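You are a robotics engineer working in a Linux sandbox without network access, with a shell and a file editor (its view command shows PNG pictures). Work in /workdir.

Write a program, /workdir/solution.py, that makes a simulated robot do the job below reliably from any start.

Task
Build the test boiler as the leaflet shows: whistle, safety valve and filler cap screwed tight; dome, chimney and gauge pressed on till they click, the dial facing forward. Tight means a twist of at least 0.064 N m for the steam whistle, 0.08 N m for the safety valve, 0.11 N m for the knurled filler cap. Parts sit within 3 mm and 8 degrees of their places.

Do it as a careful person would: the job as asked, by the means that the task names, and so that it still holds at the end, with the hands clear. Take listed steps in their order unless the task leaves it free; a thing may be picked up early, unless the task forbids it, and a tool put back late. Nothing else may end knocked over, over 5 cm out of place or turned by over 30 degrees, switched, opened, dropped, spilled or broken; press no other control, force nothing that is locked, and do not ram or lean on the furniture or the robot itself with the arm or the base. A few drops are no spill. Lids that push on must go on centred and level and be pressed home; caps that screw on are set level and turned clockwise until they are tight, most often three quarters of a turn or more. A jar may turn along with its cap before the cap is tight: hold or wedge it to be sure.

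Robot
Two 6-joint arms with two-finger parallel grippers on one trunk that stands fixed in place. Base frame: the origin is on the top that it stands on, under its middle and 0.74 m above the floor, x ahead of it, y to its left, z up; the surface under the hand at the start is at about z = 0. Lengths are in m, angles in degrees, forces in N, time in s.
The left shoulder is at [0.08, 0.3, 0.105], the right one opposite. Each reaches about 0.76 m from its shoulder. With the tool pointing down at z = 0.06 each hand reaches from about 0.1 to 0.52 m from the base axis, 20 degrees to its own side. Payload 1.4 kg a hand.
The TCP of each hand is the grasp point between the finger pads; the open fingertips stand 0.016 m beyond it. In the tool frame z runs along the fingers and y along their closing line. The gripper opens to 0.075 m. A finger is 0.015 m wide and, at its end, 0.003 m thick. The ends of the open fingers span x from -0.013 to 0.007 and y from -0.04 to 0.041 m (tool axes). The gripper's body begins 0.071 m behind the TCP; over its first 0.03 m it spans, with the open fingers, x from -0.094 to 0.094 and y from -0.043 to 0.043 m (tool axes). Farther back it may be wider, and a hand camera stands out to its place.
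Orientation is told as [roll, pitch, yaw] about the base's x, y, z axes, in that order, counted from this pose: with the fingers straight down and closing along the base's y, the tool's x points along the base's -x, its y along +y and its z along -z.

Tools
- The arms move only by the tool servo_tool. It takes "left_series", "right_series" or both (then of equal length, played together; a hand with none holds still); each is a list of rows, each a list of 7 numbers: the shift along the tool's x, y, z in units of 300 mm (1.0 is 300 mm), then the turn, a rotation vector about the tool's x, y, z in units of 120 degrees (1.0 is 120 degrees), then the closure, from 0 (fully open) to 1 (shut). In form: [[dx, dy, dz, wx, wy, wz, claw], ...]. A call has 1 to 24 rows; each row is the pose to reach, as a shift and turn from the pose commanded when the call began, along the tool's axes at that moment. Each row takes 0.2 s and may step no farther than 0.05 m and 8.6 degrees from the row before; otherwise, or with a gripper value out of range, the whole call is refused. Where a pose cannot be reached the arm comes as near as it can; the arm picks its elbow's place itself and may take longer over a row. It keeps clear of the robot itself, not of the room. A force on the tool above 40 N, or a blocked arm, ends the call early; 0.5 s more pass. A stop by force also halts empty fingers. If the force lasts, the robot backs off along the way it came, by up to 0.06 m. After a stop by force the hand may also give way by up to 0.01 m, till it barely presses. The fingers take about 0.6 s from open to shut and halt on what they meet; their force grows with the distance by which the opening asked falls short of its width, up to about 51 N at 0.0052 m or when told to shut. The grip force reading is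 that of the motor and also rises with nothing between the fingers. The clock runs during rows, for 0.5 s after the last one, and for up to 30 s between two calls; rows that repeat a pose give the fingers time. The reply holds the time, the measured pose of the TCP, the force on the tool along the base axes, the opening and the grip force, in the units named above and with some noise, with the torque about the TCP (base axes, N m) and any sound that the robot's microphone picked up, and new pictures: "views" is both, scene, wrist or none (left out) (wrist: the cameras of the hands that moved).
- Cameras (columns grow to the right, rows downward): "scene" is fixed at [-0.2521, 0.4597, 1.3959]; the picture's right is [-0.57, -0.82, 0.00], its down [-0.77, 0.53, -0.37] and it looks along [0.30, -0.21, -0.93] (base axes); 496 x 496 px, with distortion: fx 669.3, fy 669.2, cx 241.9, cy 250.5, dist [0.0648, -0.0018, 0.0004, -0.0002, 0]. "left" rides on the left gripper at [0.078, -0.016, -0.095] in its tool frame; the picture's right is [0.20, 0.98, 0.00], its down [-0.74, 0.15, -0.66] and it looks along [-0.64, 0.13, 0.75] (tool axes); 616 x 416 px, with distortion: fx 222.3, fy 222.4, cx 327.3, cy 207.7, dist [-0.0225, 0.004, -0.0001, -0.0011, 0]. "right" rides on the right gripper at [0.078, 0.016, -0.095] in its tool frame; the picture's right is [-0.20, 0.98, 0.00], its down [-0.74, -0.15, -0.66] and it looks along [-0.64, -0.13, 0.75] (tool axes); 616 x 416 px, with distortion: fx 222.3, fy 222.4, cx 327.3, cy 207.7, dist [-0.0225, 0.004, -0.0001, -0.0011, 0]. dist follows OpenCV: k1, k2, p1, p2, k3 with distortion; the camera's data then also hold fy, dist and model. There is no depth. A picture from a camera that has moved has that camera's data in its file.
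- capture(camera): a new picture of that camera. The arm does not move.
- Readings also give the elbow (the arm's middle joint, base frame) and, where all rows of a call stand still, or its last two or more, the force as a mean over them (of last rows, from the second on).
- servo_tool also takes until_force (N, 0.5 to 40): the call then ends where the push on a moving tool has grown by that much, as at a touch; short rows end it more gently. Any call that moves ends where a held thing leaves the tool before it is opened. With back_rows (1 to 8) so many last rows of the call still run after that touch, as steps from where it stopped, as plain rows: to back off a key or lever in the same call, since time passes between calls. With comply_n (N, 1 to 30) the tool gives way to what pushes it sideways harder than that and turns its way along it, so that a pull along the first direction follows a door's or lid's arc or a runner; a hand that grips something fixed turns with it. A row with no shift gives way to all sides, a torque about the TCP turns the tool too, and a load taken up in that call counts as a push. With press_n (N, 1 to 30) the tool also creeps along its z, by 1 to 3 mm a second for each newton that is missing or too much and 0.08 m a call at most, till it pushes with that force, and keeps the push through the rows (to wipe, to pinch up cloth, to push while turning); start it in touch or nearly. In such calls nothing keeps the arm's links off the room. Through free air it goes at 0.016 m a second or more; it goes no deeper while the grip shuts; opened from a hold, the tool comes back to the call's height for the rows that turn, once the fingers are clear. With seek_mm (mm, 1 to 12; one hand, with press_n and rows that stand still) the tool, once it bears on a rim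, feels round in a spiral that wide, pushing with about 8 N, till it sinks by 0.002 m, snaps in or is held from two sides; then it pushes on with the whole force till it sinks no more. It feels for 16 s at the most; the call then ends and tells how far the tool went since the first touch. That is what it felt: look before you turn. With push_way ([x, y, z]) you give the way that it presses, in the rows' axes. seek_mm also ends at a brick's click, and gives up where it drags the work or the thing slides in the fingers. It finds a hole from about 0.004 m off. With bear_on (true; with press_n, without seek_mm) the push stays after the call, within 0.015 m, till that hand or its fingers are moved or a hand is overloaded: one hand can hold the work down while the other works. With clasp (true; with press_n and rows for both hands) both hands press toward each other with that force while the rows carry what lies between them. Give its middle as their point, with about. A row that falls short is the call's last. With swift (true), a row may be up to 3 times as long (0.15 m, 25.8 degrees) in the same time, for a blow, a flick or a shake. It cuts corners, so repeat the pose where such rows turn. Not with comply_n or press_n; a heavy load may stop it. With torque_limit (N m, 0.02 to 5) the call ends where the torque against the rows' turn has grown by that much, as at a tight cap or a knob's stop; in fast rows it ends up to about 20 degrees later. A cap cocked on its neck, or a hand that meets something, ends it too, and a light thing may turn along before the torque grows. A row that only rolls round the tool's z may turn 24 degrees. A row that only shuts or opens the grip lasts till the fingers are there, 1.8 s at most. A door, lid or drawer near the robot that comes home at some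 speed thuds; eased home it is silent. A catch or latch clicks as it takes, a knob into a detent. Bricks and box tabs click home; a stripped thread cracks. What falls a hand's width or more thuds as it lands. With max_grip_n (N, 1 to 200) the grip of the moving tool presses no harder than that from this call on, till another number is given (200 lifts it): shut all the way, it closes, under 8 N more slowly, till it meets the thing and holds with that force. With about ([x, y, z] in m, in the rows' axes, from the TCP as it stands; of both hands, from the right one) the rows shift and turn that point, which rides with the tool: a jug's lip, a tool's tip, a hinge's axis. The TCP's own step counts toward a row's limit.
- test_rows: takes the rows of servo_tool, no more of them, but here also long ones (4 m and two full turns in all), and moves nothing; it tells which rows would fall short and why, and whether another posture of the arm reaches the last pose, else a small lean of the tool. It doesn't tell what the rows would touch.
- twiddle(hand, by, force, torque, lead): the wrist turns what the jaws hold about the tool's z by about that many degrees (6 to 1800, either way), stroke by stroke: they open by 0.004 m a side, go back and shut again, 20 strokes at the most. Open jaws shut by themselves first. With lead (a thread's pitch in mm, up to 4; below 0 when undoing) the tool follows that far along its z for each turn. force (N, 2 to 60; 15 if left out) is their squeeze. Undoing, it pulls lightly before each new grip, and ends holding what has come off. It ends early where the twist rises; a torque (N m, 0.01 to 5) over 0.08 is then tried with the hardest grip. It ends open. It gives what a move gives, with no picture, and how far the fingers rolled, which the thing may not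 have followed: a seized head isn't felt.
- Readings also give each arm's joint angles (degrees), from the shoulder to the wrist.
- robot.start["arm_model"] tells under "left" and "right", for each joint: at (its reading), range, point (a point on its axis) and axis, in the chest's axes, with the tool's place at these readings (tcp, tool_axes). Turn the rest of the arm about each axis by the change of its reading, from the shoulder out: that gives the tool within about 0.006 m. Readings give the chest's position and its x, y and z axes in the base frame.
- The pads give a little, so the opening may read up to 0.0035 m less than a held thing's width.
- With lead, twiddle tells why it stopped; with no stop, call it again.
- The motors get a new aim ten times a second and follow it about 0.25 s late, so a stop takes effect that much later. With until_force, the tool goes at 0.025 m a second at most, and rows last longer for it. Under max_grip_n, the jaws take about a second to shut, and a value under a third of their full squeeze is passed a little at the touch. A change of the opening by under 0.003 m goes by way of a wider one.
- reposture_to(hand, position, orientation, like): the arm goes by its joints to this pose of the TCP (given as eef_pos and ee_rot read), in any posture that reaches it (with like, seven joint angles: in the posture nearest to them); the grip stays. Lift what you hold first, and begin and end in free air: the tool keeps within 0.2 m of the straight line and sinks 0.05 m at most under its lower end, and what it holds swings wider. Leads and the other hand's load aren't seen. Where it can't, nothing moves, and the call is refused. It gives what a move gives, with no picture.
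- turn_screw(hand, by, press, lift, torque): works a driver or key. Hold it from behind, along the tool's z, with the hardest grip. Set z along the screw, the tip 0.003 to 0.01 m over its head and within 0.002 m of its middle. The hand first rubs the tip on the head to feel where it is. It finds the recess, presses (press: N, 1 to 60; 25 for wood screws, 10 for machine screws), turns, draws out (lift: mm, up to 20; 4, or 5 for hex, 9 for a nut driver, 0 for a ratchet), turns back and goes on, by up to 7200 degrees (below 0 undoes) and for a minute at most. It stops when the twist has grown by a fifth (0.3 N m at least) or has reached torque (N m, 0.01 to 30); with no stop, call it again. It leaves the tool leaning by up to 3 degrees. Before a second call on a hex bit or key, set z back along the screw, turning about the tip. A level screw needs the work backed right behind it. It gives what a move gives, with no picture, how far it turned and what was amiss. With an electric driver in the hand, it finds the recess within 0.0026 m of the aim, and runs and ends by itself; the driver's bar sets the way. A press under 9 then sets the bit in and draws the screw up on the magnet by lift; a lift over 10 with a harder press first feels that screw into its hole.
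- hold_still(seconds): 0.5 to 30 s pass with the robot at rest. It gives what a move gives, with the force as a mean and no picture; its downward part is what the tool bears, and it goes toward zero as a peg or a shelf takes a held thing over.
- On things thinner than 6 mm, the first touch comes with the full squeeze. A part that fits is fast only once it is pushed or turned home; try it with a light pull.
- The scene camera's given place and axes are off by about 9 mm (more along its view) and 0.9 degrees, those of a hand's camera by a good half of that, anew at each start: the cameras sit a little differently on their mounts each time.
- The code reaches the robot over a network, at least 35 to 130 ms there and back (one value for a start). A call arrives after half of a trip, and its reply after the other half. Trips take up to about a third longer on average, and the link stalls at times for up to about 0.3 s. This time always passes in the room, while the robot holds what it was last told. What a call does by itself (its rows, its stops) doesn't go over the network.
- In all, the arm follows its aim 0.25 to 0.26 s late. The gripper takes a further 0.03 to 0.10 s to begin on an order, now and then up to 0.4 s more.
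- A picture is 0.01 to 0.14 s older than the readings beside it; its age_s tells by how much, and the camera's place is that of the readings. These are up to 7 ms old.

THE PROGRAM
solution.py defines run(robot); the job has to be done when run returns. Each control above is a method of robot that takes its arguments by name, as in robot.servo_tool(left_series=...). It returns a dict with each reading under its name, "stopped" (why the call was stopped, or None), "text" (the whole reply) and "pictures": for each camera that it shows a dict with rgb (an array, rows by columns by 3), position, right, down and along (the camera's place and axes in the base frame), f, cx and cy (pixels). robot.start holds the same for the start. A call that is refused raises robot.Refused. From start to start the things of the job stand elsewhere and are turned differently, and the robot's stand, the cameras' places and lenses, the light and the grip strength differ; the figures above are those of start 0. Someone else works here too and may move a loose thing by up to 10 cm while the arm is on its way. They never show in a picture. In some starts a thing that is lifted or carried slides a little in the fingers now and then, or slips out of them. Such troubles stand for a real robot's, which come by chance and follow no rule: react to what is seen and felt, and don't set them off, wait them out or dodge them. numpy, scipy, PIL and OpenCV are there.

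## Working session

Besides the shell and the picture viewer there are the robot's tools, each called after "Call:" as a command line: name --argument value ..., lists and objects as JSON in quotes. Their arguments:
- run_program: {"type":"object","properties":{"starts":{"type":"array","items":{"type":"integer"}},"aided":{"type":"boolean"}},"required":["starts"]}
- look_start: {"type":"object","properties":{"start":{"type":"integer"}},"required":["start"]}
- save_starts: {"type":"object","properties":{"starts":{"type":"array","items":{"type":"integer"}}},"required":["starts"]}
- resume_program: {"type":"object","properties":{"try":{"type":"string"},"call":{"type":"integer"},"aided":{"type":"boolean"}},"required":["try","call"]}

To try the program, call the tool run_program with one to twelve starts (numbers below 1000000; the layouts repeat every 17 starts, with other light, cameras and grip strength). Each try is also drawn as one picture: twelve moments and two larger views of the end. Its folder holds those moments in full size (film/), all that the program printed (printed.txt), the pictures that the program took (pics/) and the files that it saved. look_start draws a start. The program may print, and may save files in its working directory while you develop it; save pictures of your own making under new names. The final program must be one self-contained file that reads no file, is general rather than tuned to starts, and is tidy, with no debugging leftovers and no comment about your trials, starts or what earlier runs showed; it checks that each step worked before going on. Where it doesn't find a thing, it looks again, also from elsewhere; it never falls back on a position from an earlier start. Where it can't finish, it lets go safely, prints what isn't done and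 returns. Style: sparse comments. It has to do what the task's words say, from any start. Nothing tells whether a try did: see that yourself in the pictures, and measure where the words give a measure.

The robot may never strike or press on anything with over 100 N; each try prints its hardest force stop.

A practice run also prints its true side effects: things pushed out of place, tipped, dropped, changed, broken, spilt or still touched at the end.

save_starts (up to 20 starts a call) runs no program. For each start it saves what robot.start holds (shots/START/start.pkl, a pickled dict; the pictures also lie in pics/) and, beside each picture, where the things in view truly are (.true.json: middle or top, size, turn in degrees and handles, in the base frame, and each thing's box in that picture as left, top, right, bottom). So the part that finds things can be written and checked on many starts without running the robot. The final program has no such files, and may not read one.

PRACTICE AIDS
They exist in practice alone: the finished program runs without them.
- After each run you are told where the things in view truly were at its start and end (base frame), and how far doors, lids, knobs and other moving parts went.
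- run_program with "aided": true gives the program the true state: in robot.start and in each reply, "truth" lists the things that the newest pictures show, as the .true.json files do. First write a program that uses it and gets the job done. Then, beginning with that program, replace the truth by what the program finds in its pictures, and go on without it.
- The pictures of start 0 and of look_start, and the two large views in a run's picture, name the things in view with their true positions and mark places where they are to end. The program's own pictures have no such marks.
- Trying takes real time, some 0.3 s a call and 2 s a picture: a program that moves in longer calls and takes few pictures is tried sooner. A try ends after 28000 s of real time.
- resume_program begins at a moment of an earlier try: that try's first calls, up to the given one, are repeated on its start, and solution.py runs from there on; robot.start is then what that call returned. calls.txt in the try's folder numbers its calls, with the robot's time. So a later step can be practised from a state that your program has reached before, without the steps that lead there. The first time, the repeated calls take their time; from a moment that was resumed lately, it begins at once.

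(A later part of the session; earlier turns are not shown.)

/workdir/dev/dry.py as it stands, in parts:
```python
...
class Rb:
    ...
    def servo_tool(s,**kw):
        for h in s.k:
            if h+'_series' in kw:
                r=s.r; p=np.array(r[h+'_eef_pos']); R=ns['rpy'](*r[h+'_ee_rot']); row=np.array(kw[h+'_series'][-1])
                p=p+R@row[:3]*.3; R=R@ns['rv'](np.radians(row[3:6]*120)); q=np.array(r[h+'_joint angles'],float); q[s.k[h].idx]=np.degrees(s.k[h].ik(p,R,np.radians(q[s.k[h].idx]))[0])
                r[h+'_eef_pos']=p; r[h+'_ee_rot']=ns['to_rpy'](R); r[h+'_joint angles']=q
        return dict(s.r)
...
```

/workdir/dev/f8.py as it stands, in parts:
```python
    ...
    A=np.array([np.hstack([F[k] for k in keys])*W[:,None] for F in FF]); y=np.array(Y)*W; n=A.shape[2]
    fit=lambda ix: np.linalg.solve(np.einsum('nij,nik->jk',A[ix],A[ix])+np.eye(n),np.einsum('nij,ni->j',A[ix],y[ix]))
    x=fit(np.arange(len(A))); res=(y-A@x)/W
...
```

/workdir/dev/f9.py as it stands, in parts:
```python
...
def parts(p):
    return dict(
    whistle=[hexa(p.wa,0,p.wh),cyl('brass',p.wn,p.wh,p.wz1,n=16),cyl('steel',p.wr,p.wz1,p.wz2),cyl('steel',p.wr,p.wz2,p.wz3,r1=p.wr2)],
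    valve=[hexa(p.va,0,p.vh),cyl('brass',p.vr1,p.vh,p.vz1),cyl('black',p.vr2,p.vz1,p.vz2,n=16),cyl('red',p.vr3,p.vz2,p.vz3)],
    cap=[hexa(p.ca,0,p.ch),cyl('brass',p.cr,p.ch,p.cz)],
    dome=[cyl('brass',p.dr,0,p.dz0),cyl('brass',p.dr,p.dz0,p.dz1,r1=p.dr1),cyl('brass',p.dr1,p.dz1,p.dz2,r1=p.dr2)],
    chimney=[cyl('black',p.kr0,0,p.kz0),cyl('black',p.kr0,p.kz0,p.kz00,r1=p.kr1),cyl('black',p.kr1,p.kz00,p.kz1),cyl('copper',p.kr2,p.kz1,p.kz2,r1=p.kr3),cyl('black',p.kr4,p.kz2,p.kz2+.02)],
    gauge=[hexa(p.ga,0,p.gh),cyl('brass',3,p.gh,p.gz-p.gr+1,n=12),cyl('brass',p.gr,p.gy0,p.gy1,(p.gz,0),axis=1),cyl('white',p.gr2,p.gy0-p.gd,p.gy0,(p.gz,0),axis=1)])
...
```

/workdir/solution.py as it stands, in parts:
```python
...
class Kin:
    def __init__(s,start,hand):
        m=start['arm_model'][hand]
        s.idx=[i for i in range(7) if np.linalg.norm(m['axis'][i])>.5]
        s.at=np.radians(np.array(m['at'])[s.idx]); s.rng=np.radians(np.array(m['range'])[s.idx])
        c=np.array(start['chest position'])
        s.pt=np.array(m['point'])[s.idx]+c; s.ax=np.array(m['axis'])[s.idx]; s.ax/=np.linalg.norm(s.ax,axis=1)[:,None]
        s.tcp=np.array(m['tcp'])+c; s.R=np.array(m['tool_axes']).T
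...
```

```bash
mkdir -p /workdir/src && cd /workdir/src && cat > a_shapes.py <<'E'
"""Builds the test boiler: burner, barrel, three screwed and three pressed fittings.

Known shapes are fitted to the edges in the hand cameras' pictures. One Kalman filter holds the places of all
things together with the errors of the arms, and the joints' friction is fed forward for fine moves.
"""
import cv2
import numpy as np
from scipy.spatial.transform import Rotation

MM = 1e-3
DEG = np.pi / 180
EYE = np.eye(4)
DOWN = np.diag([-1., 1., -1., 1.])


class Trouble(Exception):
    pass


# ---------------------------------------------------------------- poses

def pose(R, p=(0, 0, 0)):
    T = np.eye(4)
    T[:3, :3], T[:3, 3] = R, p
    return T


def twist(v):
    return pose(cv2.Rodrigues(np.array(v[3:], float))[0], v[:3])


def untwist(T):
    return np.r_[T[:3, 3], Rotation.from_matrix(T[:3, :3]).as_rotvec()]


def shift(x=0., y=0., z=0.):
    return pose(np.eye(3), (x, y, z))


def turn(x=0., y=0., z=0.):
    return twist([0, 0, 0, x, y, z])


def inv(T):
    return pose(T[:3, :3].T, -T[:3, :3].T @ T[:3, 3])


def apply(T, X):
    return np.asarray(X) @ T[:3, :3].T + T[:3, 3]


def between(A, B):
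    return untwist(inv(A) @ B)


def adjoint(T):
    R = T[:3, :3]
    return np.block([[R, np.cross(T[:3, 3], R.T).T], [np.zeros((3, 3)), R]])


def heading(T):
    return np.arctan2(-T[0, 1], T[1, 1])


def wrap(angle, period=2 * np.pi):
    return (angle + period / 2) % period - period / 2


def norm(v):
    return np.linalg.norm(v, axis=-1)


def unit(v):
    return v / np.maximum(norm(v), 1e-12)[..., None]


def spread(shifts, turns):
    """Six standard deviations from millimetres and degrees."""
    return np.r_[np.broadcast_to(shifts, 3) * MM, np.broadcast_to(turns, 3) * DEG]


# ---------------------------------------------------------------- shapes, in millimetres

def box(stuff, xs, ys, zs):
    ring = np.array([[xs[i], ys[j]] for i, j in ((0, 0), (1, 0), (1, 1), (0, 1))], float)
    return (stuff, *(np.c_[ring, [z] * 4] for z in zs))


def cone(stuff, radii, ends, at=(0, 0), axis=2, sides=24):
    a = np.arange(sides) * 2 * np.pi / sides
    ring = np.c_[np.cos(a), np.sin(a)] * (1 + 3.3 / sides ** 2 if sides > 6 else 1)
    rings = (np.c_[ring * r + at, [h] * sides] for r, h in zip(np.broadcast_to(radii, 2), ends))
    return (stuff, *(np.roll(r, axis + 1, 1) for r in rings))


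def nut(flats, height):
    return cone('brass', flats / np.sqrt(3), (0, height), sides=6)


class Shape:
    """A union of convex prisms, with points sampled along their edges."""

    def __init__(self, solids, counts=None):
        parts, self.counts = [], []
        for k, (_, a, b) in enumerate(solids):
            n, a, b = len(a), a * MM, b * MM
            a1, b1, i = np.roll(a, -1, 0), np.roll(b, -1, 0), np.arange(n)
            normals = unit(np.vstack([np.cross(b1 - a, b - a1), np.cross(a, a1).sum(0), np.cross(b, b1).sum(0)]))
            on = np.vstack([(a + a1 + b + b1) / 4, a.mean(0), b.mean(0)])
            normals *= np.sign(((on - on[-2:].mean(0)) * normals).sum(1))[:, None]
            start, run = np.vstack([a, b, a]), np.vstack([a1 - a, b1 - b, b - a])
            count = counts[k] if counts else np.maximum(1, np.round(norm(run) / MM)).astype(int)
            self.counts.append(count)
            e = np.repeat(np.arange(3 * n), count)
            step = run[e] / count[e, None]
            place = np.arange(len(e)) - (np.cumsum(count) - count)[e] + .5
            faces = np.c_[np.r_[i, i, i], np.r_[[n] * n, [n + 1] * n, (i - 1) % n]]
            parts.append((normals, (normals * on).sum(1), start[e] + step * place[:, None], step, normals[faces[e]]))
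        self.normals, self.offsets, self.points, self.steps, self.flanks = map(np.concatenate, zip(*parts))
        sizes = [len(p[0]) for p in parts]
        self.first = np.cumsum(sizes) - sizes
        self.stuff = np.repeat([STUFFS.index(s[0]) for s in solids], sizes)
        self.sharp = (self.flanks[:, 0] * self.flanks[:, 1]).sum(1) < .85
        self.bounds = np.array([self.points.min(0) - MM, self.points.max(0) + MM])

    def cast(self, eye, rays):
        """Depth and face at which each ray enters the shape; depth 9 for a miss."""
        depth, face = np.full(len(rays), 9.), np.zeros(len(rays), int)
        slabs = (self.bounds - eye)[:, None] / (rays + 1e-12)
        near = slabs.min(0).max(1) < slabs.max(0).min(1)
        if near.any():
            slope = (rays[near] @ self.normals.T + 1e-12).astype(np.float32)
            t = (self.offsets - self.normals @ eye).astype(np.float32) / slope
            entries = np.where(slope < 0, t, np.float32(-9))
            enter = np.maximum.reduceat(entries, self.first, 1)
            leave = np.minimum.reduceat(np.where(slope > 0, t, np.float32(9)), self.first, 1)
            enter[(enter > leave) | (enter < 0)] = 9
            depth[near] = least = enter.min(1)
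            face[near] = (entries == least[:, None]).argmax(1)
        return depth, face

    def distance(self, points):
        """Lower bound of the distance of each point from the shape."""
        return np.maximum.reduceat(points @ self.normals.T - self.offsets, self.first, 1).min(1)


# Brightness, redness and yellowness of each material.
LOOKS = dict(black=(.75, 0, 0), wood=(1.15, .45, .1), table=(1.65, .17, .22), tray=(1.75, .02, .05),
             copper=(1.3, .55, .3), brass=(1.45, .2, .55), steel=(1.5, .02, .03), red=(1.2, 1., .05),
             white=(1.9, .02, .04), finger=(.9, .03, .03))
STUFFS = list(LOOKS)
COLOURS = np.array(list(LOOKS.values()))

WORKS_X, POST_AT, PLATE_Z, CRADLE_Z = -10.4, (119., -30.2), 12., 36.
BUSH_Z, STUD_Z, COLLAR_Z = 68., 76., 52.
STUDS = dict(chimney=(-87., 8., 14.), whistle=(-44.5, 3., 9.5), dome=(0., 10.5, 15.), valve=(44.5, 4., 9.5),
             cap=(87.5, 5., 9.6))


def firebox_solids():
    solids = [box('wood', (-135, 135), (-52, 52), (0, PLATE_Z))]
    for s in (-1, 1):
        for xs, ys, zs in (((53, 89.6), (-26, 26), (PLATE_Z, CRADLE_Z)), ((86.6, 89.6), (-26, 26), (CRADLE_Z, 42.8)),
                           ((53, 89.6), (23, 26), (CRADLE_Z, 42.8)), ((53, 89.6), (-26, -23), (CRADLE_Z, 42.8)),
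                           ((-53, 53), (16, 26), (PLATE_Z, 16.6)), ((28, 31), (-16, 16), (PLATE_Z, 16.6))):
            solids.append(box('black', WORKS_X + s * np.array(xs), s * np.array(ys), zs))
    return solids + [cone('brass', 9, (PLATE_Z, 15.5), POST_AT), cone('copper', 3.2, (15.5, 47), POST_AT, sides=16),
                     cone('brass', 8, (47, COLLAR_Z), POST_AT), cone('brass', 3.55, (COLLAR_Z, 58.7), POST_AT),
                     cone('brass', (3.55, 2.3), (58.7, 60), POST_AT)]


def barrel_solids():
    shell = [('copper', 28, (-63, 105)), ('black', 28, (-105, -67))]
    shell += [('brass', 28.4, (x, x + 4)) for x in (-67, -24.2, 20.4, 65.3)]
    solids = [cone(*ring, at=(0, 37), axis=0, sides=40) for ring in shell] + [box('black', (-86, 86), (-22, 22), (0, 12))]
    for name, (x, r, bush) in STUDS.items():
        stud = 'copper' if r > 6 else 'brass'
        solids += [cone('black' if name == 'chimney' else 'brass', bush, (57, BUSH_Z), (x, 0)),
                   cone(stud, r, (BUSH_Z, STUD_Z - 1), (x, 0)), cone(stud, (r, r - 1), (STUD_Z - 1, STUD_Z), (x, 0))]
    return solids


def finger_solids(gap):
    sections = ((16, 5.4, -5.7, 0, 3), (-10.9, 6.2, -28.5, .6, 7), (-53.9, 6.3, -67.3, 3.5, 24.5))
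    solids = []
    for s in (-1, 1):
        rings = [box('', (back, front), (s * (gap / 2 + inner), s * (gap / 2 + outer)), (z,))[1]
                 for z, front, back, inner, outer in sections]
        solids += [('finger', a, b) for a, b in zip(rings, rings[1:])]
    return solids


SOLIDS = dict(
    firebox=firebox_solids(),
    barrel=barrel_solids(),
    burner=[box('brass', (-27, 27), (-15, 15), (0, 13)), box('white', (-25, 25), (-13, 13), (13, 16))],
    whistle=[nut(14, 10.2), cone('brass', 3, (10.2, 14.5), sides=12), cone('steel', 5.95, (14.5, 35.8)),
             cone('steel', (5.95, 3), (35.8, 39))],
    valve=[nut(15.6, 10.7), cone('brass', 7.2, (10.7, 16.2)), cone('black', 4.8, (16.2, 28), sides=12),
           cone('red', 7, (28, 32))],
    cap=[nut(18.3, 9.6), cone('brass', 10.7, (9.6, 19))],
    dome=[cone('brass', 14.8, (0, 17.4)), cone('brass', (14.8, 13.1), (17.4, 22.5)), cone('brass', (13.1, 7), (22.5, 28))],
    chimney=[cone('black', 13.9, (0, .9)), cone('black', (13.9, 10.8), (.9, 3.9)), cone('black', 10.8, (3.9, 64)),
             cone('copper', (11.1, 13.9), (64, 72)), cone('black', 8, (72, 72.02))],
    gauge=[nut(15.5, 10.2), cone('brass', 3, (10.2, 15), sides=12), cone('brass', 15.4, (-6.5, 5.4), (29.4, 0), axis=1),
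           cone('white', 14.6, (-6.7, -6.5), (29.4, 0), axis=1)])
SHAPES = {name: Shape(solids) for name, solids in SOLIDS.items()}


E
cat > b_vision.py <<'E'
# ---------------------------------------------------------------- pictures

class Picture:
    def __init__(self, shot):
        self.rgb = shot['rgb']
        self.size = np.array(self.rgb.shape[1::-1])
        self.focal = np.array([shot['f'], shot.get('fy', shot['f'])])
        self.centre = np.array([shot['cx'], shot['cy']])
        self.lens = np.array(shot.get('dist', np.zeros(5)), float)
        axes = np.array([shot['right'], shot['down'], shot['along']]).T
        self.given = pose(Rotation.from_matrix(axes).as_matrix(), shot['position'])
        r, g, b = np.moveaxis(self.rgb.astype(np.float32) / 255, 2, 0)
        self.look = np.dstack([2 * np.sqrt(.3 * r + .59 * g + .11 * b + .02),
                               2 * (r - g) / (r + g + .15), 1.2 * (g - b) / (g + b + .15)])
        self.hidden = np.zeros(self.rgb.shape[:2], bool)
        self.slopes = {}

    def project(self, X):
        x, y = np.moveaxis(np.clip(X[..., :2] / np.maximum(X[..., 2:], 1e-3), -2.5, 2.5), -1, 0)
        k1, k2, p1, p2, k3 = self.lens
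        r2 = x * x + y * y
        g = 1 + r2 * (k1 + r2 * (k2 + r2 * k3))
        return np.stack([x * g + 2 * p1 * x * y + p2 * (r2 + 2 * x * x),
                         y * g + 2 * p2 * x * y + p1 * (r2 + 2 * y * y)], -1) * self.focal + self.centre

    def rays(self, pixels):
        u = cv2.undistortPoints((np.reshape(pixels, (-1, 1, 2)) - self.centre) / self.focal, np.eye(3), self.lens)
        return unit(np.c_[u[:, 0], np.ones(len(u))])

    def shows(self, pixels):
        u = np.clip(pixels.round().astype(int), 0, self.size - 1)
        return ((u > 2) & (u < self.size - 3)).all(-1) & ~self.hidden[u[..., 1], u[..., 0]]

    def sample(self, pixels):
        return cv2.remap(self.look, pixels.astype(np.float32), None, cv2.INTER_LINEAR, borderMode=cv2.BORDER_REPLICATE)

    def gradients(self, blur):
        """Blurred unit gradients of the three channels, and their direction regardless of sign."""
        if blur not in self.slopes:
            smooth = cv2.GaussianBlur(self.look, (0, 0), .8)
            gx, gy = (cv2.Sobel(smooth, cv2.CV_32F, dx, 1 - dx) / 8 for dx in (1, 0))
            size = np.sqrt((gx ** 2 + gy ** 2).sum(2, keepdims=True) + .04 ** 2)
            gx, gy = gx / size, gy / size
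            g = np.dstack([gx, gy, (gx ** 2 - gy ** 2).sum(2), 2 * (gx * gy).sum(2)])
            g[self.hidden] = 0
            g = cv2.GaussianBlur(g, (0, 0), blur) * np.float32(np.hypot(1, blur / 1.5))
            g[[0, -1]] = g[:, [0, -1]] = 0
            self.slopes[blur] = g
        return self.slopes[blur]


class Outline:
    """The edges that a shape at T (in the camera's frame) shows, with other shapes around it."""

    def __init__(self, picture, shape, T, others=(), ground='table'):
        self.picture, self.T = picture, T
        facing = ((inv(T)[:3, 3] - shape.points)[:, None] * shape.flanks).sum(2) > 0
        i = np.flatnonzero((facing[:, 0] ^ facing[:, 1]) | (facing[:, 0] & shape.sharp))
        X = apply(T, shape.points[i])
        pixels = picture.project(X)
        along = picture.project(apply(T, shape.points[i] + shape.steps[i])) - pixels
        keep = (X[:, 2] > .015) & picture.shows(pixels) & (i * .618034 % 1 < norm(along) / 1.5)
        i, X, pixels, across = i[keep], X[keep], pixels[keep], unit(along[keep, ::-1] * [1, -1])
        n = len(i)
        depth, stuff, normal = np.full(3 * n, 9.), np.full(3 * n, STUFFS.index(ground)), np.zeros((3 * n, 3))
        if n:
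            rays = np.vstack([unit(X), picture.rays(pixels - .6 * across), picture.rays(pixels + .6 * across)])
            for other, at in [(shape, T), *others]:
                d, face = other.cast(inv(at)[:3, 3], rays @ at[:3, :3])
                near = d < depth
                depth[near], stuff[near] = d[near], other.stuff[face[near]]
                normal[near] = other.normals[face[near]] @ at[:3, :3].T
        depth, stuff, normal = depth.reshape(3, n), stuff.reshape(3, n), normal.reshape(3, n, 3)
        keep = (stuff[1] != stuff[2]) | ((normal[1] * normal[2]).sum(1) < .85) | (abs(depth[1] - depth[2]) > .008)
        keep &= depth[0] > norm(X) - .4 * MM
        self.index, self.pixels, self.across = i[keep], pixels[keep], across[keep]
        self.points = shape.points[self.index]
        self.change = unit(COLOURS[stuff[2, keep]] - COLOURS[stuff[1, keep]])

    def __len__(self):
        return len(self.index)

    def flow(self):
        """Pixel motion of each edge point for the six motions of the shape."""
        moved = [self.picture.project(apply(self.T @ twist(e * 1e-5), self.points)) for e in np.eye(6)]
        return (np.stack(moved, 2) - self.pixels[..., None]) / 1e-5

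    def peaks(self, reach):
        """Offsets and weights of the picture's strongest edges across each edge point."""
        s = np.arange(-reach - .5, reach + .51, .5)
        line = self.pixels[:, None] + s[:, None] * self.across[:, None]
        aside = self.across[:, None, ::-1] * [.8, -.8]
        look = sum(self.picture.sample(line + k * aside) for k in (-1, 0, 1)) / 3
        slope = look[:, 2:] - look[:, :-2]
        size = norm(slope)
        agrees = np.clip(.35 + (slope * self.change[:, None]).sum(2) / (size + 1e-6), .03, 1)
        agrees = np.where(self.change.any(1)[:, None], agrees, .7)
        a, b, c = size[:, :-2], size[:, 1:-1], size[:, 2:]
        weight = ((b >= a) & (b > c)) * agrees[:, 1:-1] * b ** 2 / (b ** 2 + .09 ** 2)
        offset = s[2:-2] + .5 * np.clip((a - c) / (2 * (a - 2 * b + c) - 1e-9), -.5, .5)
        best = np.argsort(-weight, 1)[:, :6]
        return np.take_along_axis(offset, best, 1), np.take_along_axis(weight, best, 1)

    def rate(self, pixels, pick, blur):
        """How well the picked edge points match the picture when moved to each row of pixels."""
        n, d = self.across[pick], self.change[pick]
        wanted = np.c_[.6 * d * n[:, :1], .6 * d * n[:, 1:], .4 * (n[:, 0] ** 2 - n[:, 1] ** 2), .8 * n[:, 0] * n[:, 1]]
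        u = np.clip(pixels + .5, 0, self.picture.size - 1).astype(int)
        found = self.picture.gradients(blur)[u[..., 1], u[..., 0]]
        return found.reshape(len(u), -1) @ wanted.astype(np.float32).ravel() / len(pick)

    def some(self, count):
        return np.unique(np.linspace(0, len(self) - 1, count).astype(int))


def pull(offsets, weights, moved, width):
    near = weights * np.exp(-.5 * ((offsets - moved[:, None]) / width) ** 2)
    total = near.sum(1)
    return (near * offsets).sum(1) / (total + 1e-9), np.minimum(total, 1)


class Fit:
    """Moves a shape from `start` onto the picture's edges, under a prior around `expected`."""

    def __init__(self, draw, start, expected, cov, widths):
        self.T, self.score, self.count, self.merit = start, 0., 0, -np.inf
        prior = np.linalg.inv(cov)
        for width in widths:
            edges = draw(self.T)
            if len(edges) < 12:
                self.score = 0.
                return
            offsets, weights = edges.peaks(int(2 * width + 2))
            J = np.einsum('nij,ni->nj', edges.flow(), edges.across)
            away, x = between(expected, self.T), np.zeros(6)
            for k in range(6):
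                target, hit = pull(offsets, weights, J @ x, width * (1 - .06 * k))
                trust = hit / (hit + .15) * .15 / min(width, 1.5) ** 2
                self.info = J.T @ (J * trust[:, None])
                x = np.linalg.solve(self.info + prior, J.T @ (trust * target) - prior @ away)
            self.T, self.score, self.count = self.T @ twist(x), hit.mean(), len(edges)
        self.surprise = np.sqrt((away + x) @ prior @ (away + x))
        self.merit = self.score - .004 * self.surprise ** 2


def track(draw, expected, cov):
    """Searches the likely poses along the directions that show most, then refines the best of them."""
    edges = draw(expected)
    if len(edges) < 12:
        return Fit(draw, expected, expected, cov, [1])
    pick, root = edges.some(120), np.linalg.cholesky(cov)
    flow = edges.flow()[pick] @ root
    power, ways = np.linalg.eigh(np.einsum('nij,nik->jk', flow, flow) / len(pick))
    reach = 3 * np.sqrt(np.maximum(power, 0))
    if reach[-1] < 2.5:
        return Fit(draw, expected, expected, cov, (1.2, .8))
    pitch = 1.5
    while np.prod(2 * np.round(reach / pitch) + 1) > 20000:
        pitch *= 1.2
    axes = [np.linspace(-3, 3, 2 * n + 1) if n else [0.] for n in np.round(reach / pitch).astype(int)]
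    z = np.stack(np.meshgrid(*axes, indexing='ij'), -1).reshape(-1, 6) @ ways.T
    z = z[norm(z) < 4.2]
    blur, moves = max(1., round(pitch * .6)), flow.reshape(-1, 6).T
    rates = np.concatenate([edges.rate(edges.pixels[pick] + (part @ moves).reshape(len(part), -1, 2), pick, blur)
                            for part in np.array_split(z, len(z) // 2000 + 1)]) - .003 * norm(z) ** 2
    widths = [w for w in (5, 3.2, 2) if w < 1.2 * pitch] + [1.4, 1., .8]
    fits, top = [], rates.max()
    while len(fits) < 3 and rates.max() >= top - .2 * abs(top):
        best = z[rates.argmax()]
        fits.append(Fit(draw, expected @ twist(root @ best), expected, cov, widths))
        rates[norm((z - best) @ ways * reach / 3) < 2 * pitch] = -9
    return max(fits, key=lambda fit: fit.merit)


E
cat > c_world.py <<'E'
# ---------------------------------------------------------------- what is known

class Thing:
    """A rigid thing whose pose is held relative to a parent: an arm, another thing, or the room."""

    def __init__(self, world, name, T, doubt, parent=None, ground='table'):
        self.world, self.name, self.shape = world, name, SHAPES.get(name)
        self.local, self.parent, self.ground = T, parent, ground
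        self.slot = world.enter(self, doubt)

    @property
    def pose(self):
        return self.parent.pose @ self.local if self.parent else self.local

    def jacobian(self):
        A = adjoint(inv(self.local)) @ self.parent.jacobian() if self.parent else np.zeros((6, len(self.world.cov)))
        A[:, self.slot] += np.eye(6)
        return A

    def nudge(self, error):
        self.local = self.local @ twist(error)

    def loosen(self, doubt, frame=EYE):
        """Adds doubt, given along the axes of a frame that rides on the thing."""
        G = adjoint(frame) * doubt
        self.world.cov[self.slot, self.slot] += G @ G.T

    def forget(self, T, doubt, parent=None):
        self.local, self.parent = T, parent
        self.world.cov[self.slot] = self.world.cov[:, self.slot] = 0
        self.loosen(doubt)

    def attach(self, parent):
        self.local, A = self.world.relation(parent, self)
        F = np.eye(len(self.world.cov))
        F[self.slot] = A
        self.world.cov, self.parent = F @ self.world.cov @ F.T, parent


class World:
    def __init__(self):
        self.cov, self.members, self.things = np.zeros((0, 0)), [], {}

    def enter(self, member, doubt):
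        n = len(self.cov)
        self.cov = np.pad(self.cov, (0, len(doubt)))
        self.cov[n:, n:] = np.diag(np.square(doubt))
        self.members.append(member)
        return slice(n, len(self.cov))

    @staticmethod
    def relation(frame, thing):
        """Pose of a thing in another's frame (None: the room), and how it depends on the filter's errors."""
        if frame is None:
            return thing.pose, thing.jacobian()
        T = inv(frame.pose) @ thing.pose
        return T, thing.jacobian() - adjoint(inv(T)) @ frame.jacobian()

    def nudge(self, error):
        for member in self.members:
            member.nudge(error[member.slot])

    def measure(self, A, residual, noise):
        gain = self.cov @ A.T @ np.linalg.inv(A @ self.cov @ A.T + np.diag(np.square(noise)))
        self.nudge(gain @ residual)
        self.shrink(gain @ A @ self.cov)

    def shrink(self, amount):
        self.cov = self.cov - (amount + amount.T) / 2

    def assume(self, frame, thing, T, noise):
        """Takes in that the thing lies at T in the frame; an infinite noise leaves that freedom alone."""
        now, A = self.relation(frame, thing)
        known = np.isfinite(noise)
        self.measure(A[known], between(now, T)[known], noise[known])

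    def spot(self, picture, camera, thing, extras=(), least=.4):
        """Fits a thing in a picture and takes the fit in if it is good."""
        T, A = self.relation(camera, thing)
        view = inv(camera.pose)
        others = [(t.shape, view @ t.pose) for t in self.things.values() if t is not thing] + list(extras)
        middle = shift(*thing.shape.bounds.mean(0))
        ray = unit(inv(T @ middle)[:3, 3]) * .5 * MM * (1 + .04 / norm(np.ptp(thing.shape.bounds, axis=0)))
        floor = adjoint(middle) @ np.c_[np.diag(spread(.12, .08)), np.r_[ray, 0, 0, 0]]
        cov = A @ self.cov @ A.T + floor @ floor.T
        fit = track(lambda at: Outline(picture, thing.shape, at, others, thing.ground), T, cov)
        fit.good = fit.score > least and fit.surprise < 6
        if fit.good:
            link = self.cov @ A.T
            gain = link @ np.linalg.inv(cov)
            goal = T @ twist(A @ gain @ between(T, fit.T))
            self.nudge(gain @ between(T, fit.T))
            self.nudge(gain @ between(inv(camera.pose) @ thing.pose, goal))
            self.shrink(link @ fit.info @ np.linalg.inv(np.eye(6) + cov @ fit.info) @ link.T)
        return fit


E
cat > d_arm.py <<'E'
# ---------------------------------------------------------------- arms

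FULL_GAP = 75 * MM
DRAG = np.array([.55, .9, 1.2, 1.4, 1., 1.]) * DEG
BACKLASH = .2 * DEG
# Doubts on: joint offsets, sag, backlash, two terms of eccentricity, the base, the tool and a local remainder.
ARM_DOUBT = np.r_[[.03] * 6, [.08] * 6, [.003] * 6, [.008] * 12, spread(9, .5), spread(5, 1), spread(.7, .18)]
LOCAL = slice(42, 48)


class Chain:
    def __init__(self, start, name):
        model, chest = start['arm_model'][name], np.array(start['chest position'])
        self.real = norm(np.array(model['axis'])) > .5
        self.zero, self.limits = (np.array(model[key])[self.real] * DEG for key in ('at', 'range'))
        self.points = np.array(model['point'])[self.real] + chest
        self.axes = unit(np.array(model['axis'])[self.real])
        self.tool = pose(Rotation.from_matrix(np.array(model['tool_axes']).T).as_matrix(), model['tcp'] + chest)

    def links(self, q):
        T, frames = EYE, []
        for point, axis, angle in zip(self.points, self.axes, q - self.zero):
            R = cv2.Rodrigues(axis * angle)[0]
            T = T @ pose(R, point - R @ point)
            frames.append(T)
        return np.array(frames)

    def forward(self, q):
        """The tool's pose and its Jacobian along the tool's own axes."""
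        frames = self.links(q)
        T = frames[-1] @ self.tool
        axes = np.einsum('nij,nj->ni', frames[:, :3, :3], self.axes)
        levers = T[:3, 3] - np.einsum('nij,nj->ni', frames[:, :3, :3], self.points) - frames[:, :3, 3]
        return T, np.c_[np.cross(axes, levers) @ T[:3, :3], axes @ T[:3, :3]].T

    def inverse(self, goal, q, margin=0.):
        """Joint angles near q that reach the goal, or None."""
        low, high = (self.limits + [margin, -margin]).T
        scale, last = np.array([1, 1, 1, .2, .2, .2]), np.inf
        for _ in range(40):
            T, J = self.forward(q)
            error, J = between(T, goal) * scale, J * scale[:, None]
            if norm(error) < 1e-5 and (low <= q).all() and (q <= high).all():
                return q
            if abs(norm(error) - last) < 1e-3 * norm(error):
                break
            last = norm(error)
            step = np.linalg.solve(J.T @ J + 1e-5 * np.eye(6), J.T @ error)
            q = np.clip(q + step * min(1, .4 / (abs(step).max() + 1e-12)), low, high)
        return None


class Arm:
    """One arm with its hand and camera. `pose` is where the tool truly is, as far as the filter knows."""

    def __init__(self, robot, world, name):
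        self.robot, self.world, self.name = robot, world, name
        self.chain = Chain(robot.start, name)
        self.errors = np.zeros(len(ARM_DOUBT))
        self.slot = world.enter(self, ARM_DOUBT)
        self.q = np.array(robot.start[name + '_joint angles'])[self.chain.real] * DEG
        self.slack, self.way, self.drag = np.zeros(6), np.zeros(6), DRAG.copy()
        self.drag_cov = np.tile(np.diag([.1, .2]) ** 2 * DEG ** 2, (6, 1, 1))
        self.load, self.picture = None, None
        self.read(robot.start)
        self.aim, self.opening = self.q.copy(), self.gap
        self.picture = Picture(robot.start['pictures'][name])
        self.camera = Thing(world, 'camera', inv(self.chain.forward(self.q)[0]) @ self.picture.given, spread(5, .35), self)

    def read(self, reply):
        R = Rotation.from_euler('xyz', reply[self.name + '_ee_rot'], degrees=True).as_matrix()
        rough = np.array(reply[self.name + '_joint angles'])[self.chain.real] * DEG
        T, J = self.chain.forward(rough)
        weight = 1 / spread(.04, .04)
        miss = between(T, pose(R, reply[self.name + '_eef_pos']) @ DOWN)
        rows = np.vstack([J * weight[:, None], np.eye(6) / (.15 * DEG)])
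        q = rough + np.linalg.lstsq(rows, np.r_[miss * weight, np.zeros(6)], rcond=None)[0]
        self.drift(norm(q - self.q))
        self.reply, self.q, self.gap = reply, q, reply[self.name + '_finger_gap']
        self.force = np.array(reply[self.name + '_wrist_force'])

    def drift(self, travel):
        """The local remainder of the arm's error fades as the joints move."""
        keep = np.exp(-travel / (50 * DEG))
        i = np.arange(self.slot.start, self.slot.stop)[LOCAL]
        self.errors[LOCAL] *= keep
        self.world.cov[i] *= keep
        self.world.cov[:, i] *= keep
        self.world.cov[i, i] += (1 - keep ** 2) * ARM_DOUBT[LOCAL] ** 2

    def nudge(self, error):
        self.errors += error

    def causes(self, q, slack):
        T, J = self.chain.forward(q)
        up = T[2, :3]
        return np.array([np.ones(6), up @ J[:3] + np.cross([-.044, 0, -.15], up) @ J[3:], slack, np.sin(q), np.cos(q)])

    def bent(self, q, slack):
        T, J = self.chain.forward(q + (self.errors[:30].reshape(5, 6) * self.causes(q, slack)).sum(0))
        return twist(self.errors[30:36]) @ T @ twist(self.errors[36:42] + self.errors[LOCAL]), J

    @property
    def pose(self):
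        return self.bent(self.q, self.slack)[0]

    def jacobian(self):
        T, J = self.bent(self.q, self.slack)
        A = np.zeros((6, len(self.world.cov)))
        A[:, self.slot] = np.hstack([*(J * c for c in self.causes(self.q, self.slack)), adjoint(inv(T)), np.eye(6), np.eye(6)])
        return A

    def solve(self, goal, q, slack=None, margin=2.2 * DEG):
        """Joint readings near q at which the tool truly is at the goal, or None."""
        for leeway in (-10 * DEG, -10 * DEG, margin):
            flaw = inv(self.bent(q, self.slack if slack is None else slack)[0]) @ self.chain.forward(q)[0]
            q = self.chain.inverse(goal @ flaw, q, leeway)
            if q is None:
                break
        return q

    def line(self, goals, pace=1., q=None):
        """Joint path along straight lines through the goals, or None."""
        q = self.q if q is None else q
        here, path = self.bent(q, self.slack)[0], []
        for goal in goals:
            step = between(here, goal)
            count = int(max(norm(step[:3]) / .03, norm(step[3:]) / (6 * DEG)) / pace) + 1
            for k in range(1, count + 1):
                q = self.solve(here @ twist(step * k / count), q)
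                if q is None:
                    return None
                path.append(q)
            here = goal
        return path

    def send(self, aims, **options):
        """Plays joint aims as rows, cut into allowed steps and calls. True if all of them ran."""
        rows, last = [], self.aim
        for aim in aims:
            step = between(self.chain.forward(last)[0], self.chain.forward(aim)[0])
            count = int(max(norm(step[:3]) / .045, norm(step[3:]) / (8 * DEG))) + 1
            rows += [last + (aim - last) * k / count for k in range(1, count + 1)]
            last = aim
        claw = float(np.clip(1 - self.opening / FULL_GAP, 0, 1))
        views = options.pop('views', 'none')
        while rows:
            batch, rows = rows[:24], rows[24:]
            origin = self.chain.forward(self.aim)[0]
            steps = [between(origin, self.chain.forward(aim)[0]) / spread(300, 120) for aim in batch]
            series = {self.name + '_series': [[*map(float, step), claw] for step in steps]}
            self.read(self.robot.servo_tool(**series, **options, views='none' if rows else views))
            self.aim = batch[-1]
            if self.reply['stopped'] or 'as far as the arm can' in self.reply['text']:
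                self.lose_aim()
                return False
        return True

    def lose_aim(self):
        self.aim = self.q.copy()
        self.drag_cov[:, 0, :] = self.drag_cov[:, :, 0] = 0
        self.drag_cov[:, 0, 0] = self.drag ** 2

    def drive(self, path, rest=2, free=True, **options):
        """Follows a joint path, leading each joint by its friction; free moves also teach that friction."""
        q, slack, start, aims = self.q, self.slack, self.q, []
        lead, way = .6 * np.clip(self.aim - q, -self.drag, self.drag), np.zeros(6)
        for target in path:
            moving = abs(target - q) > .02 * DEG
            way = np.where(moving, np.sign(target - q), way)
            lead = np.where(moving, way * self.drag, lead)
            slack = np.clip(slack + (target - q) * moving / BACKLASH, -1, 1)
            start, q = q, np.where(moving, target, q)
            aims.append(q + lead)
        before = self.q
        done = self.send(aims + aims[-1:] * rest, **options)
        self.slack = np.clip(self.slack + (self.q - before) / BACKLASH, -1, 1) if len(path) == 1 or not done else slack
        if done and free:
            self.learn(way, norm(self.q - before), .08 * DEG + .03 * abs(q - start))
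        return done

    def learn(self, way, travel, noise):
        self.aim = self.aim.copy()
        for j, cov in enumerate(self.drag_cov):
            cov += np.diag([.02 * DEG + .002 * travel, .02 * DEG + .002 * travel]) ** 2
            if way[j]:
                h = np.array([1, -way[j]])
                gain = cov @ h / (h @ cov @ h + noise[j] ** 2)
                offset, more = gain * (self.q[j] - self.aim[j] + way[j] * self.drag[j])
                self.aim[j] += offset
                self.drag[j] = np.clip(self.drag[j] + more, .3 * DRAG[j], 2.2 * DRAG[j])
                cov -= np.outer(gain, h @ cov)

    def move(self, *goals, pace=1., **options):
        path = self.line(goals, pace)
        if path is None:
            raise Trouble(f'the {self.name} arm cannot reach its goal')
        last = path[-2] if len(path) > 1 else self.q
        if abs(path[-1] - last).max() > 1.5 * DEG:
            path.insert(-1, last + .8 * (path[-1] - last))
        return self.drive(path, **options)

    def miss(self, goal):
        error = between(self.pose, goal)
        return max(norm(error[:3]), norm(error[3:]) * .06)

    def settle(self, goal, within=.3 * MM, tries=4):
        for _ in range(tries):
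            if self.miss(goal) < within:
                return True
            self.move(goal)
        return self.miss(goal) < within

    def grip(self, opening, force=200):
        self.opening = opening
        return self.send([self.aim] * 3, max_grip_n=force)

    def fingers(self):
        return Shape(finger_solids(self.gap / MM))

    def calibrate(self):
        """Finds the camera's place on the hand from the fingers in its picture."""
        self.picture.hidden[305:] = True
        fingers = Thing(self.world, 'fingers', EYE, spread(.1, .05), self)
        fingers.shape = self.fingers()
        return self.world.spot(self.picture, self.camera, fingers)

    def look(self, *things):
        """Takes a picture and fits these things in it, the largest first."""
        self.picture = Picture(self.robot.capture(camera=self.name)['pictures'][self.name])
        self.picture.hidden[305:] = True
        extras = [(self.fingers(), inv(self.camera.local))]
        return [self.world.spot(self.picture, self.camera, thing, extras) for thing in things]


E
cat > ../dev/harness.py <<'E'
# ---- dev harness
import pickle, time, sys
np.set_printoptions(suppress=True,linewidth=200,precision=2)
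NAMES={'ceramic burner':'burner','copper boiler barrel':'barrel','steam whistle':'whistle','safety valve':'valve','knurled filler cap':'cap','brass steam dome':'dome','black chimney':'chimney','pressure gauge':'gauge','boiler firebox':'firebox'}
def vec(v): return (np.asarray(v)/spread(1,1)).round(2)
class Spy:
    def __init__(s,robot):
        s.robot=robot; s.start=robot.start; s.Refused=robot.Refused; s.n=0; s.log=[]; s.truth={}; s.note(robot.start); s.tag=''
    def note(s,r):
        for t in r.get('truth') or []:
            s.truth[NAMES.get(t['name'],t['name'])]=t
    def __getattr__(s,k):
        if k.startswith('__'): raise AttributeError(k)
        f=getattr(s.robot,k)
        def call(**kw):
            r=f(**kw); s.n+=1; s.note(r); s.log.append((k,kw,r,s.tag)); return r
        return call
    def true(s,name):
        t=s.truth[name]; return shift(*t['centre'][:2],t['foot_top_z'][0])@turn(z=t['yaw']*DEG)
    def dump(s): pickle.dump((s.start,s.log),open('log.pkl','wb'))
def overlay(arm,name=None,s=3,crop=None,gamma=.7):
    pic=arm.picture; view=inv(arm.camera.pose); items=[(t.shape,view@t.pose) for t in arm.world.things.values()]+[(arm.fingers(),inv(arm.camera.local))]
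    im=cv2.resize((255*(pic.rgb[...,::-1]/255.)**gamma).astype(np.uint8),None,fx=s,fy=s,interpolation=cv2.INTER_CUBIC)
    for k,(m,T) in enumerate(items):
        o=Outline(pic,m,T,items[:k]+items[k+1:])
        for p in ((o.pixels[::2]+.5)*s-.5).round().astype(int): im[p[1]:p[1]+1+(s>3),p[0]:p[0]+1+(s>3)]=(0,255,0)
    if crop: im=im[crop[2]*s:crop[3]*s,crop[0]*s:crop[1]*s]
    if name: cv2.imwrite(name+'.png',im)
    return im
def fs(fits): return ' '.join('[%.2f n%d s%.1f%s]'%(f.score,f.count,getattr(f,'surprise',-1),'' if f.good else ' BAD') for f in fits)
class _P(pickle.Pickler):
    def persistent_id(s,o): return 'spy' if isinstance(o,Spy) else None
class _U(pickle.Unpickler):
    def persistent_load(s,k): return s.spy
def _classes():
    import types
    m=sys.modules.setdefault('solmod',types.ModuleType('solmod'))
    for k,v in list(globals().items()):
        if isinstance(v,type) and v.__module__ in (globals().get('__name__'),'builtins','solmod') and k in ('Shape','Picture','Outline','Fit','Thing','World','Chain','Arm','Job','Trouble','Part','Planner','Scout'):
            v.__module__='solmod'; setattr(m,k,v)
def save(spy,state,name):
    _classes(); _P(open(name+'.ck','wb')).dump((state,spy.n,spy.truth)); print('checkpoint',name,'call',spy.n)
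def load(spy,path):
    _classes(); u=_U(open(path,'rb')); u.spy=spy; state,spy.n,spy.truth=u.load(); return state
E
cat > ../build.sh <<'E'
#!/bin/bash
# usage: build.sh [dev tail files...]
cd /workdir; cat src/[a-z]_*.py "$@" > solution.py; python3 -m py_compile solution.py; rm -rf __pycache__
E
chmod +x ../build.sh; cd ..
cat > dev/t1.py <<'E'
import sys; exec(''.join(open(f).read() for f in sorted(__import__('glob').glob('/workdir/src/[a-z]_*.py')))+open('/workdir/dev/harness.py').read())
sys.path.insert(0,'/workdir/dev'); from mont import *
class Fake:
    Refused=Exception
    def __init__(s,st): s.start=st
if __name__=='__main__':
  _,fp=pickle.load(open('/workdir/dev/fing_fit.pkl','rb'))
  for i in range(0,12):
    rb=Fake(pickle.load(open(f'/workdir/shots/{i}/start.pkl','rb'))); w=World()
    for h in('left','right'):
        t=time.time(); a=Arm(rb,w,h); f=a.calibrate(); print(i,h,fs([f]),vec(between(a.camera.local,inv(fp[i,h]['T']))),vec(np.sqrt(np.diag(w.cov)[a.camera.slot])),round(time.time()-t,2))
E
python3 dev/t1.py
```

```text
0 left [0.50 n492 s3.1] [ 0.22 -0.03  0.18 -0.12 -0.11  0.01] [0.56 0.46 0.65 0.21 0.22 0.16] 0.23
0 right [0.54 n525 s0.9] [-0.58  0.07  0.24  0.01  0.25 -0.05] [0.54 0.48 0.65 0.22 0.21 0.16] 0.18
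1 left [0.47 n539 s0.9] [-0.14  0.44 -1.13  0.02  0.05 -0.02] [0.55 0.5  0.66 0.24 0.22 0.16] 0.18
1 right [0.56 n467 s1.7] [ 0.1  -0.12  0.4  -0.09 -0.03  0.04] [0.58 0.49 0.67 0.23 0.23 0.17] 0.15
2 left [0.47 n519 s1.0] [ 0.02  0.12  0.23  0.09 -0.02 -0.05] [0.54 0.51 0.67 0.24 0.22 0.17] 0.18
2 right [0.52 n545 s2.0] [-0.71  0.    0.18  0.13  0.26 -0.03] [0.56 0.51 0.66 0.25 0.23 0.16] 0.16
3 left [0.51 n523 s1.5] [-0.37  0.2  -0.91 -0.1   0.14 -0.07] [0.57 0.49 0.66 0.23 0.22 0.17] 0.17
3 right [0.46 n590 s2.7] [-0.07 -0.11  0.5   0.1   0.02 -0.02] [0.57 0.52 0.66 0.25 0.23 0.17] 0.18
4 left [0.46 n546 s2.0] [ 0.11 -0.04  0.28 -0.03 -0.06 -0.  ] [0.51 0.47 0.65 0.22 0.2  0.15] 0.16
4 right [0.50 n548 s2.2] [-0.79 -0.2  -0.08 -0.14  0.34 -0.05] [0.55 0.47 0.65 0.22 0.22 0.15] 0.14
5 left [0.49 n485 s0.7] [ 0.03  0.4  -1.05 -0.02 -0.06 -0.09] [0.58 0.51 0.67 0.24 0.23 0.17] 0.18
5 right [0.51 n505 s1.1] [-1.22  0.03 -0.12  0.03  0.46 -0.21] [0.58 0.49 0.66 0.23 0.23 0.16] 0.21
6 left [0.53 n547 s2.3] [ 0.08 -0.12  0.06  0.04 -0.02 -0.02] [0.52 0.51 0.66 0.25 0.21 0.17] 0.17
6 right [0.50 n513 s1.3] [-0.45  0.27  0.22  0.12  0.17 -0.08] [0.59 0.49 0.67 0.23 0.23 0.17] 0.15
7 left [0.48 n566 s1.2] [ 0.11 -0.06  0.67  0.03 -0.02  0.05] [0.52 0.48 0.65 0.23 0.21 0.16] 0.18
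7 right [0.42 n539 s2.0] [-0.3  -0.33  0.24 -0.1   0.1  -0.01] [0.55 0.52 0.68 0.25 0.22 0.16] 0.16
8 left [0.52 n542 s1.8] [ 0.25  0.08  0.54  0.2  -0.05  0.1 ] [0.51 0.51 0.66 0.24 0.21 0.16] 0.17
8 right [0.48 n537 s1.4] [-0.52  0.4   0.48  0.27  0.18 -0.06] [0.58 0.51 0.66 0.24 0.23 0.16] 0.18
9 left [0.49 n485 s0.8] [-0.02  0.32 -0.74 -0.01 -0.04 -0.09] [0.58 0.52 0.68 0.25 0.23 0.18] 0.18
9 right [0.51 n543 s1.8] [-0.74 -0.21  0.28 -0.02  0.25 -0.14] [0.55 0.51 0.66 0.25 0.22 0.17] 0.17
10 left [0.46 n550 s2.4] [ 0.23  0.1   0.45  0.13 -0.07  0.05] [0.56 0.51 0.66 0.25 0.22 0.17] 0.18
10 right [0.47 n595 s1.9] [ 0.55 -0.39  0.81 -0.09 -0.22  0.06] [0.54 0.49 0.64 0.23 0.22 0.15] 0.16
11 left [0.46 n479 s1.7] [ 0.32  0.04  0.27  0.09 -0.12  0.02] [0.57 0.52 0.69 0.25 0.23 0.18] 0.19
11 right [0.51 n553 s1.2] [ 0.3   0.11 -0.73 -0.03 -0.09  0.1 ] [0.53 0.5  0.65 0.23 0.21 0.16] 0.17
```

```bash
cd /workdir; cat > dev/xlib.py <<'E'
INF=np.inf
def down(x,y,z,yaw=0,pitch=0): return shift(x,y,z)@turn(z=yaw*DEG)@turn(y=-pitch*DEG)@DOWN
def upright(T): return shift(*T[:3,3])@turn(z=heading(T))
def setup(robot):
    rb=Spy(robot); w=World(); arms={h:Arm(rb,w,h) for h in('left','right')}
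    for a in arms.values(): a.calibrate()
    for n in SOLIDS:
        if n in rb.truth: w.things[n]=Thing(w,n,rb.true(n),spread((3,3,.2),(.05,.05,2)),ground='table' if n=='firebox' else 'tray')
    return rb,w,arms
def rep(tag,a,*things):
    print(tag,'n%d t%.0f'%(a.robot.n,a.reply['time_s']),'gap%.1f'%(a.gap/MM),'F',a.force,*['%s %s'%(t.name,vec(untwist(t.pose))[[0,1,2,5]]) for t in things])
def tr(rb,n): t=rb.truth[n]; return n,t['centre'],t['yaw'],t['tilt'],t['foot_top_z']
def take(a,t,h,psi,width,force=200):
    G=lambda up=0,fwd=0: upright(t.pose)@shift(z=(h+up)*MM)@turn(z=psi*DEG)@shift(x=fwd*MM)@DOWN
    return G
def held(a,t):
    t.attach(a); a.load=t
    t.loosen(spread((.7,2,.6),(1.5,1,2)),inv(t.local)@shift(0,0,0))
E
cat > dev/x1.py <<'E'
def run(robot):
    rb,w,arms=setup(robot); a=arms['left']; T=w.things; fb,br,bu=T['firebox'],T['barrel'],T['burner']
    try:
        a.move(down(.25,.27,.15),down(.22,.22,.14)); print(fs(a.look(fb))); rep('v1',a,fb)
        a.move(down(.22,.13,.13,-20)); print(fs(a.look(fb))); rep('v2',a,fb)
        a.move(down(.24,.36,.14,0),down(.24,.47,.15,0)); print(fs(a.look(br,bu))); rep('v3',a,br,bu); overlay(a,'v3')
        a.move(down(.19,.45,.12,0)); print(fs(a.look(br,bu))); rep('v4',a,br,bu)
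        for yaw,x,y,z in((50,.16,.47,.10),(85,.135,.47,.09),(0,.15,.445,.10)):
            a.move(down(x,y,z,yaw)); rb.tag='burner'; print(fs(a.look(br,bu))); rep('v5',a,br,bu); rb.tag=''
        G=take(a,bu,22.5,90,54)
        g=G(40); a.move(g)
        for k in range(4):
            print('miss',vec(between(a.pose,g)),'drag',a.drag/DEG); a.move(g)
        print(fs(a.look(br,bu))); rep('v6',a,br,bu); overlay(a,'v6')
        save(rb,(w,arms),'over_burner')
    finally: rb.dump()
E
./build.sh dev/harness.py dev/xlib.py dev/x1.py
cat > dev/dry.py <<'E'
# ideal robot stub: checks an experiment for reach and python errors (no real pictures)
import sys,pickle,copy,os,json,numpy as np
exec(open('/workdir/solution.py').read())
class Rb:
    Refused=Exception
    def __init__(s):
        d='/workdir/shots/%s/'%sys.argv[1]; s.start=pickle.load(open(d+'start.pkl','rb')); s.start['truth']=json.load(open(d+'pics/000_scene.true.json'))['things']; s.r=copy.deepcopy(s.start); s.k={h:Chain(s.start,h) for h in('left','right')}
        s.aim={h:np.array(s.r[h+'_joint angles'])[s.k[h].real]*DEG for h in s.k}; s.q=copy.deepcopy(s.aim)
    def servo_tool(s,**kw):
        for h,k in s.k.items():
            if h+'_series' in kw:
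                T=k.forward(s.aim[h])[0]
                for row in kw[h+'_series']:
                    q=k.inverse(T@twist(np.array(row[:6])*spread(300,120)),s.aim[h]); assert q is not None; s.aim[h]=q; s.q[h]=np.clip(s.q[h],q-DRAG*1.1,q+DRAG*1.1)
                T=k.forward(s.q[h])[0]; r=s.r; r[h+'_eef_pos']=T[:3,3].round(4); r[h+'_ee_rot']=Rotation.from_matrix((T@DOWN)[:3,:3]).as_euler('xyz',degrees=True).round(1)
                q=np.zeros(7); q[k.real]=(s.q[h]/DEG).round(1); r[h+'_joint angles']=q; r[h+'_finger_gap']=.075*(1-row[6])
        return dict(s.r)
    def capture(s,camera):
        p=dict(s.start['pictures'][camera]); p['rgb']=p['rgb']*0; return dict(s.r,pictures={camera:p})
    def twiddle(s,**kw): return dict(s.r)
    def hold_still(s,**kw): return dict(s.r)
os.chdir('/tmp'); run(Rb()); print('dry ok')
E
python3 dev/dry.py 0 2>&1 | tail -12
```

```text
[0.00 n1203 s0.0 BAD] [0.00 n372 s0.0 BAD]
v5 n12 t0 gap75.0 F [ 0.5  0.1 -0.7] barrel [207. 495.   4. -90.] burner [133. 445.   4. -90.]
[0.00 n1314 s0.0 BAD] [0.00 n406 s0.0 BAD]
v5 n14 t0 gap75.0 F [ 0.5  0.1 -0.7] barrel [207. 495.   4. -90.] burner [133. 445.   4. -90.]
miss [ 0.  0.  0.  0. -0.  0.] drag [0.61 0.97 1.31 1.54 1.09 1.09]
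miss [ 0.  0.  0.  0. -0.  0.] drag [0.61 0.97 1.31 1.54 1.09 1.09]
miss [ 0.  0.  0.  0. -0.  0.] drag [0.61 0.97 1.31 1.54 1.09 1.09]
miss [ 0.  0.  0.  0. -0.  0.] drag [0.61 0.97 1.31 1.54 1.09 1.09]
[0.00 n1044 s0.0 BAD] [0.00 n426 s0.0 BAD]
v6 n20 t0 gap75.0 F [ 0.5  0.1 -0.7] barrel [207. 495.   4. -90.] burner [133. 445.   4. -90.]
checkpoint over_burner call 20
dry ok
```

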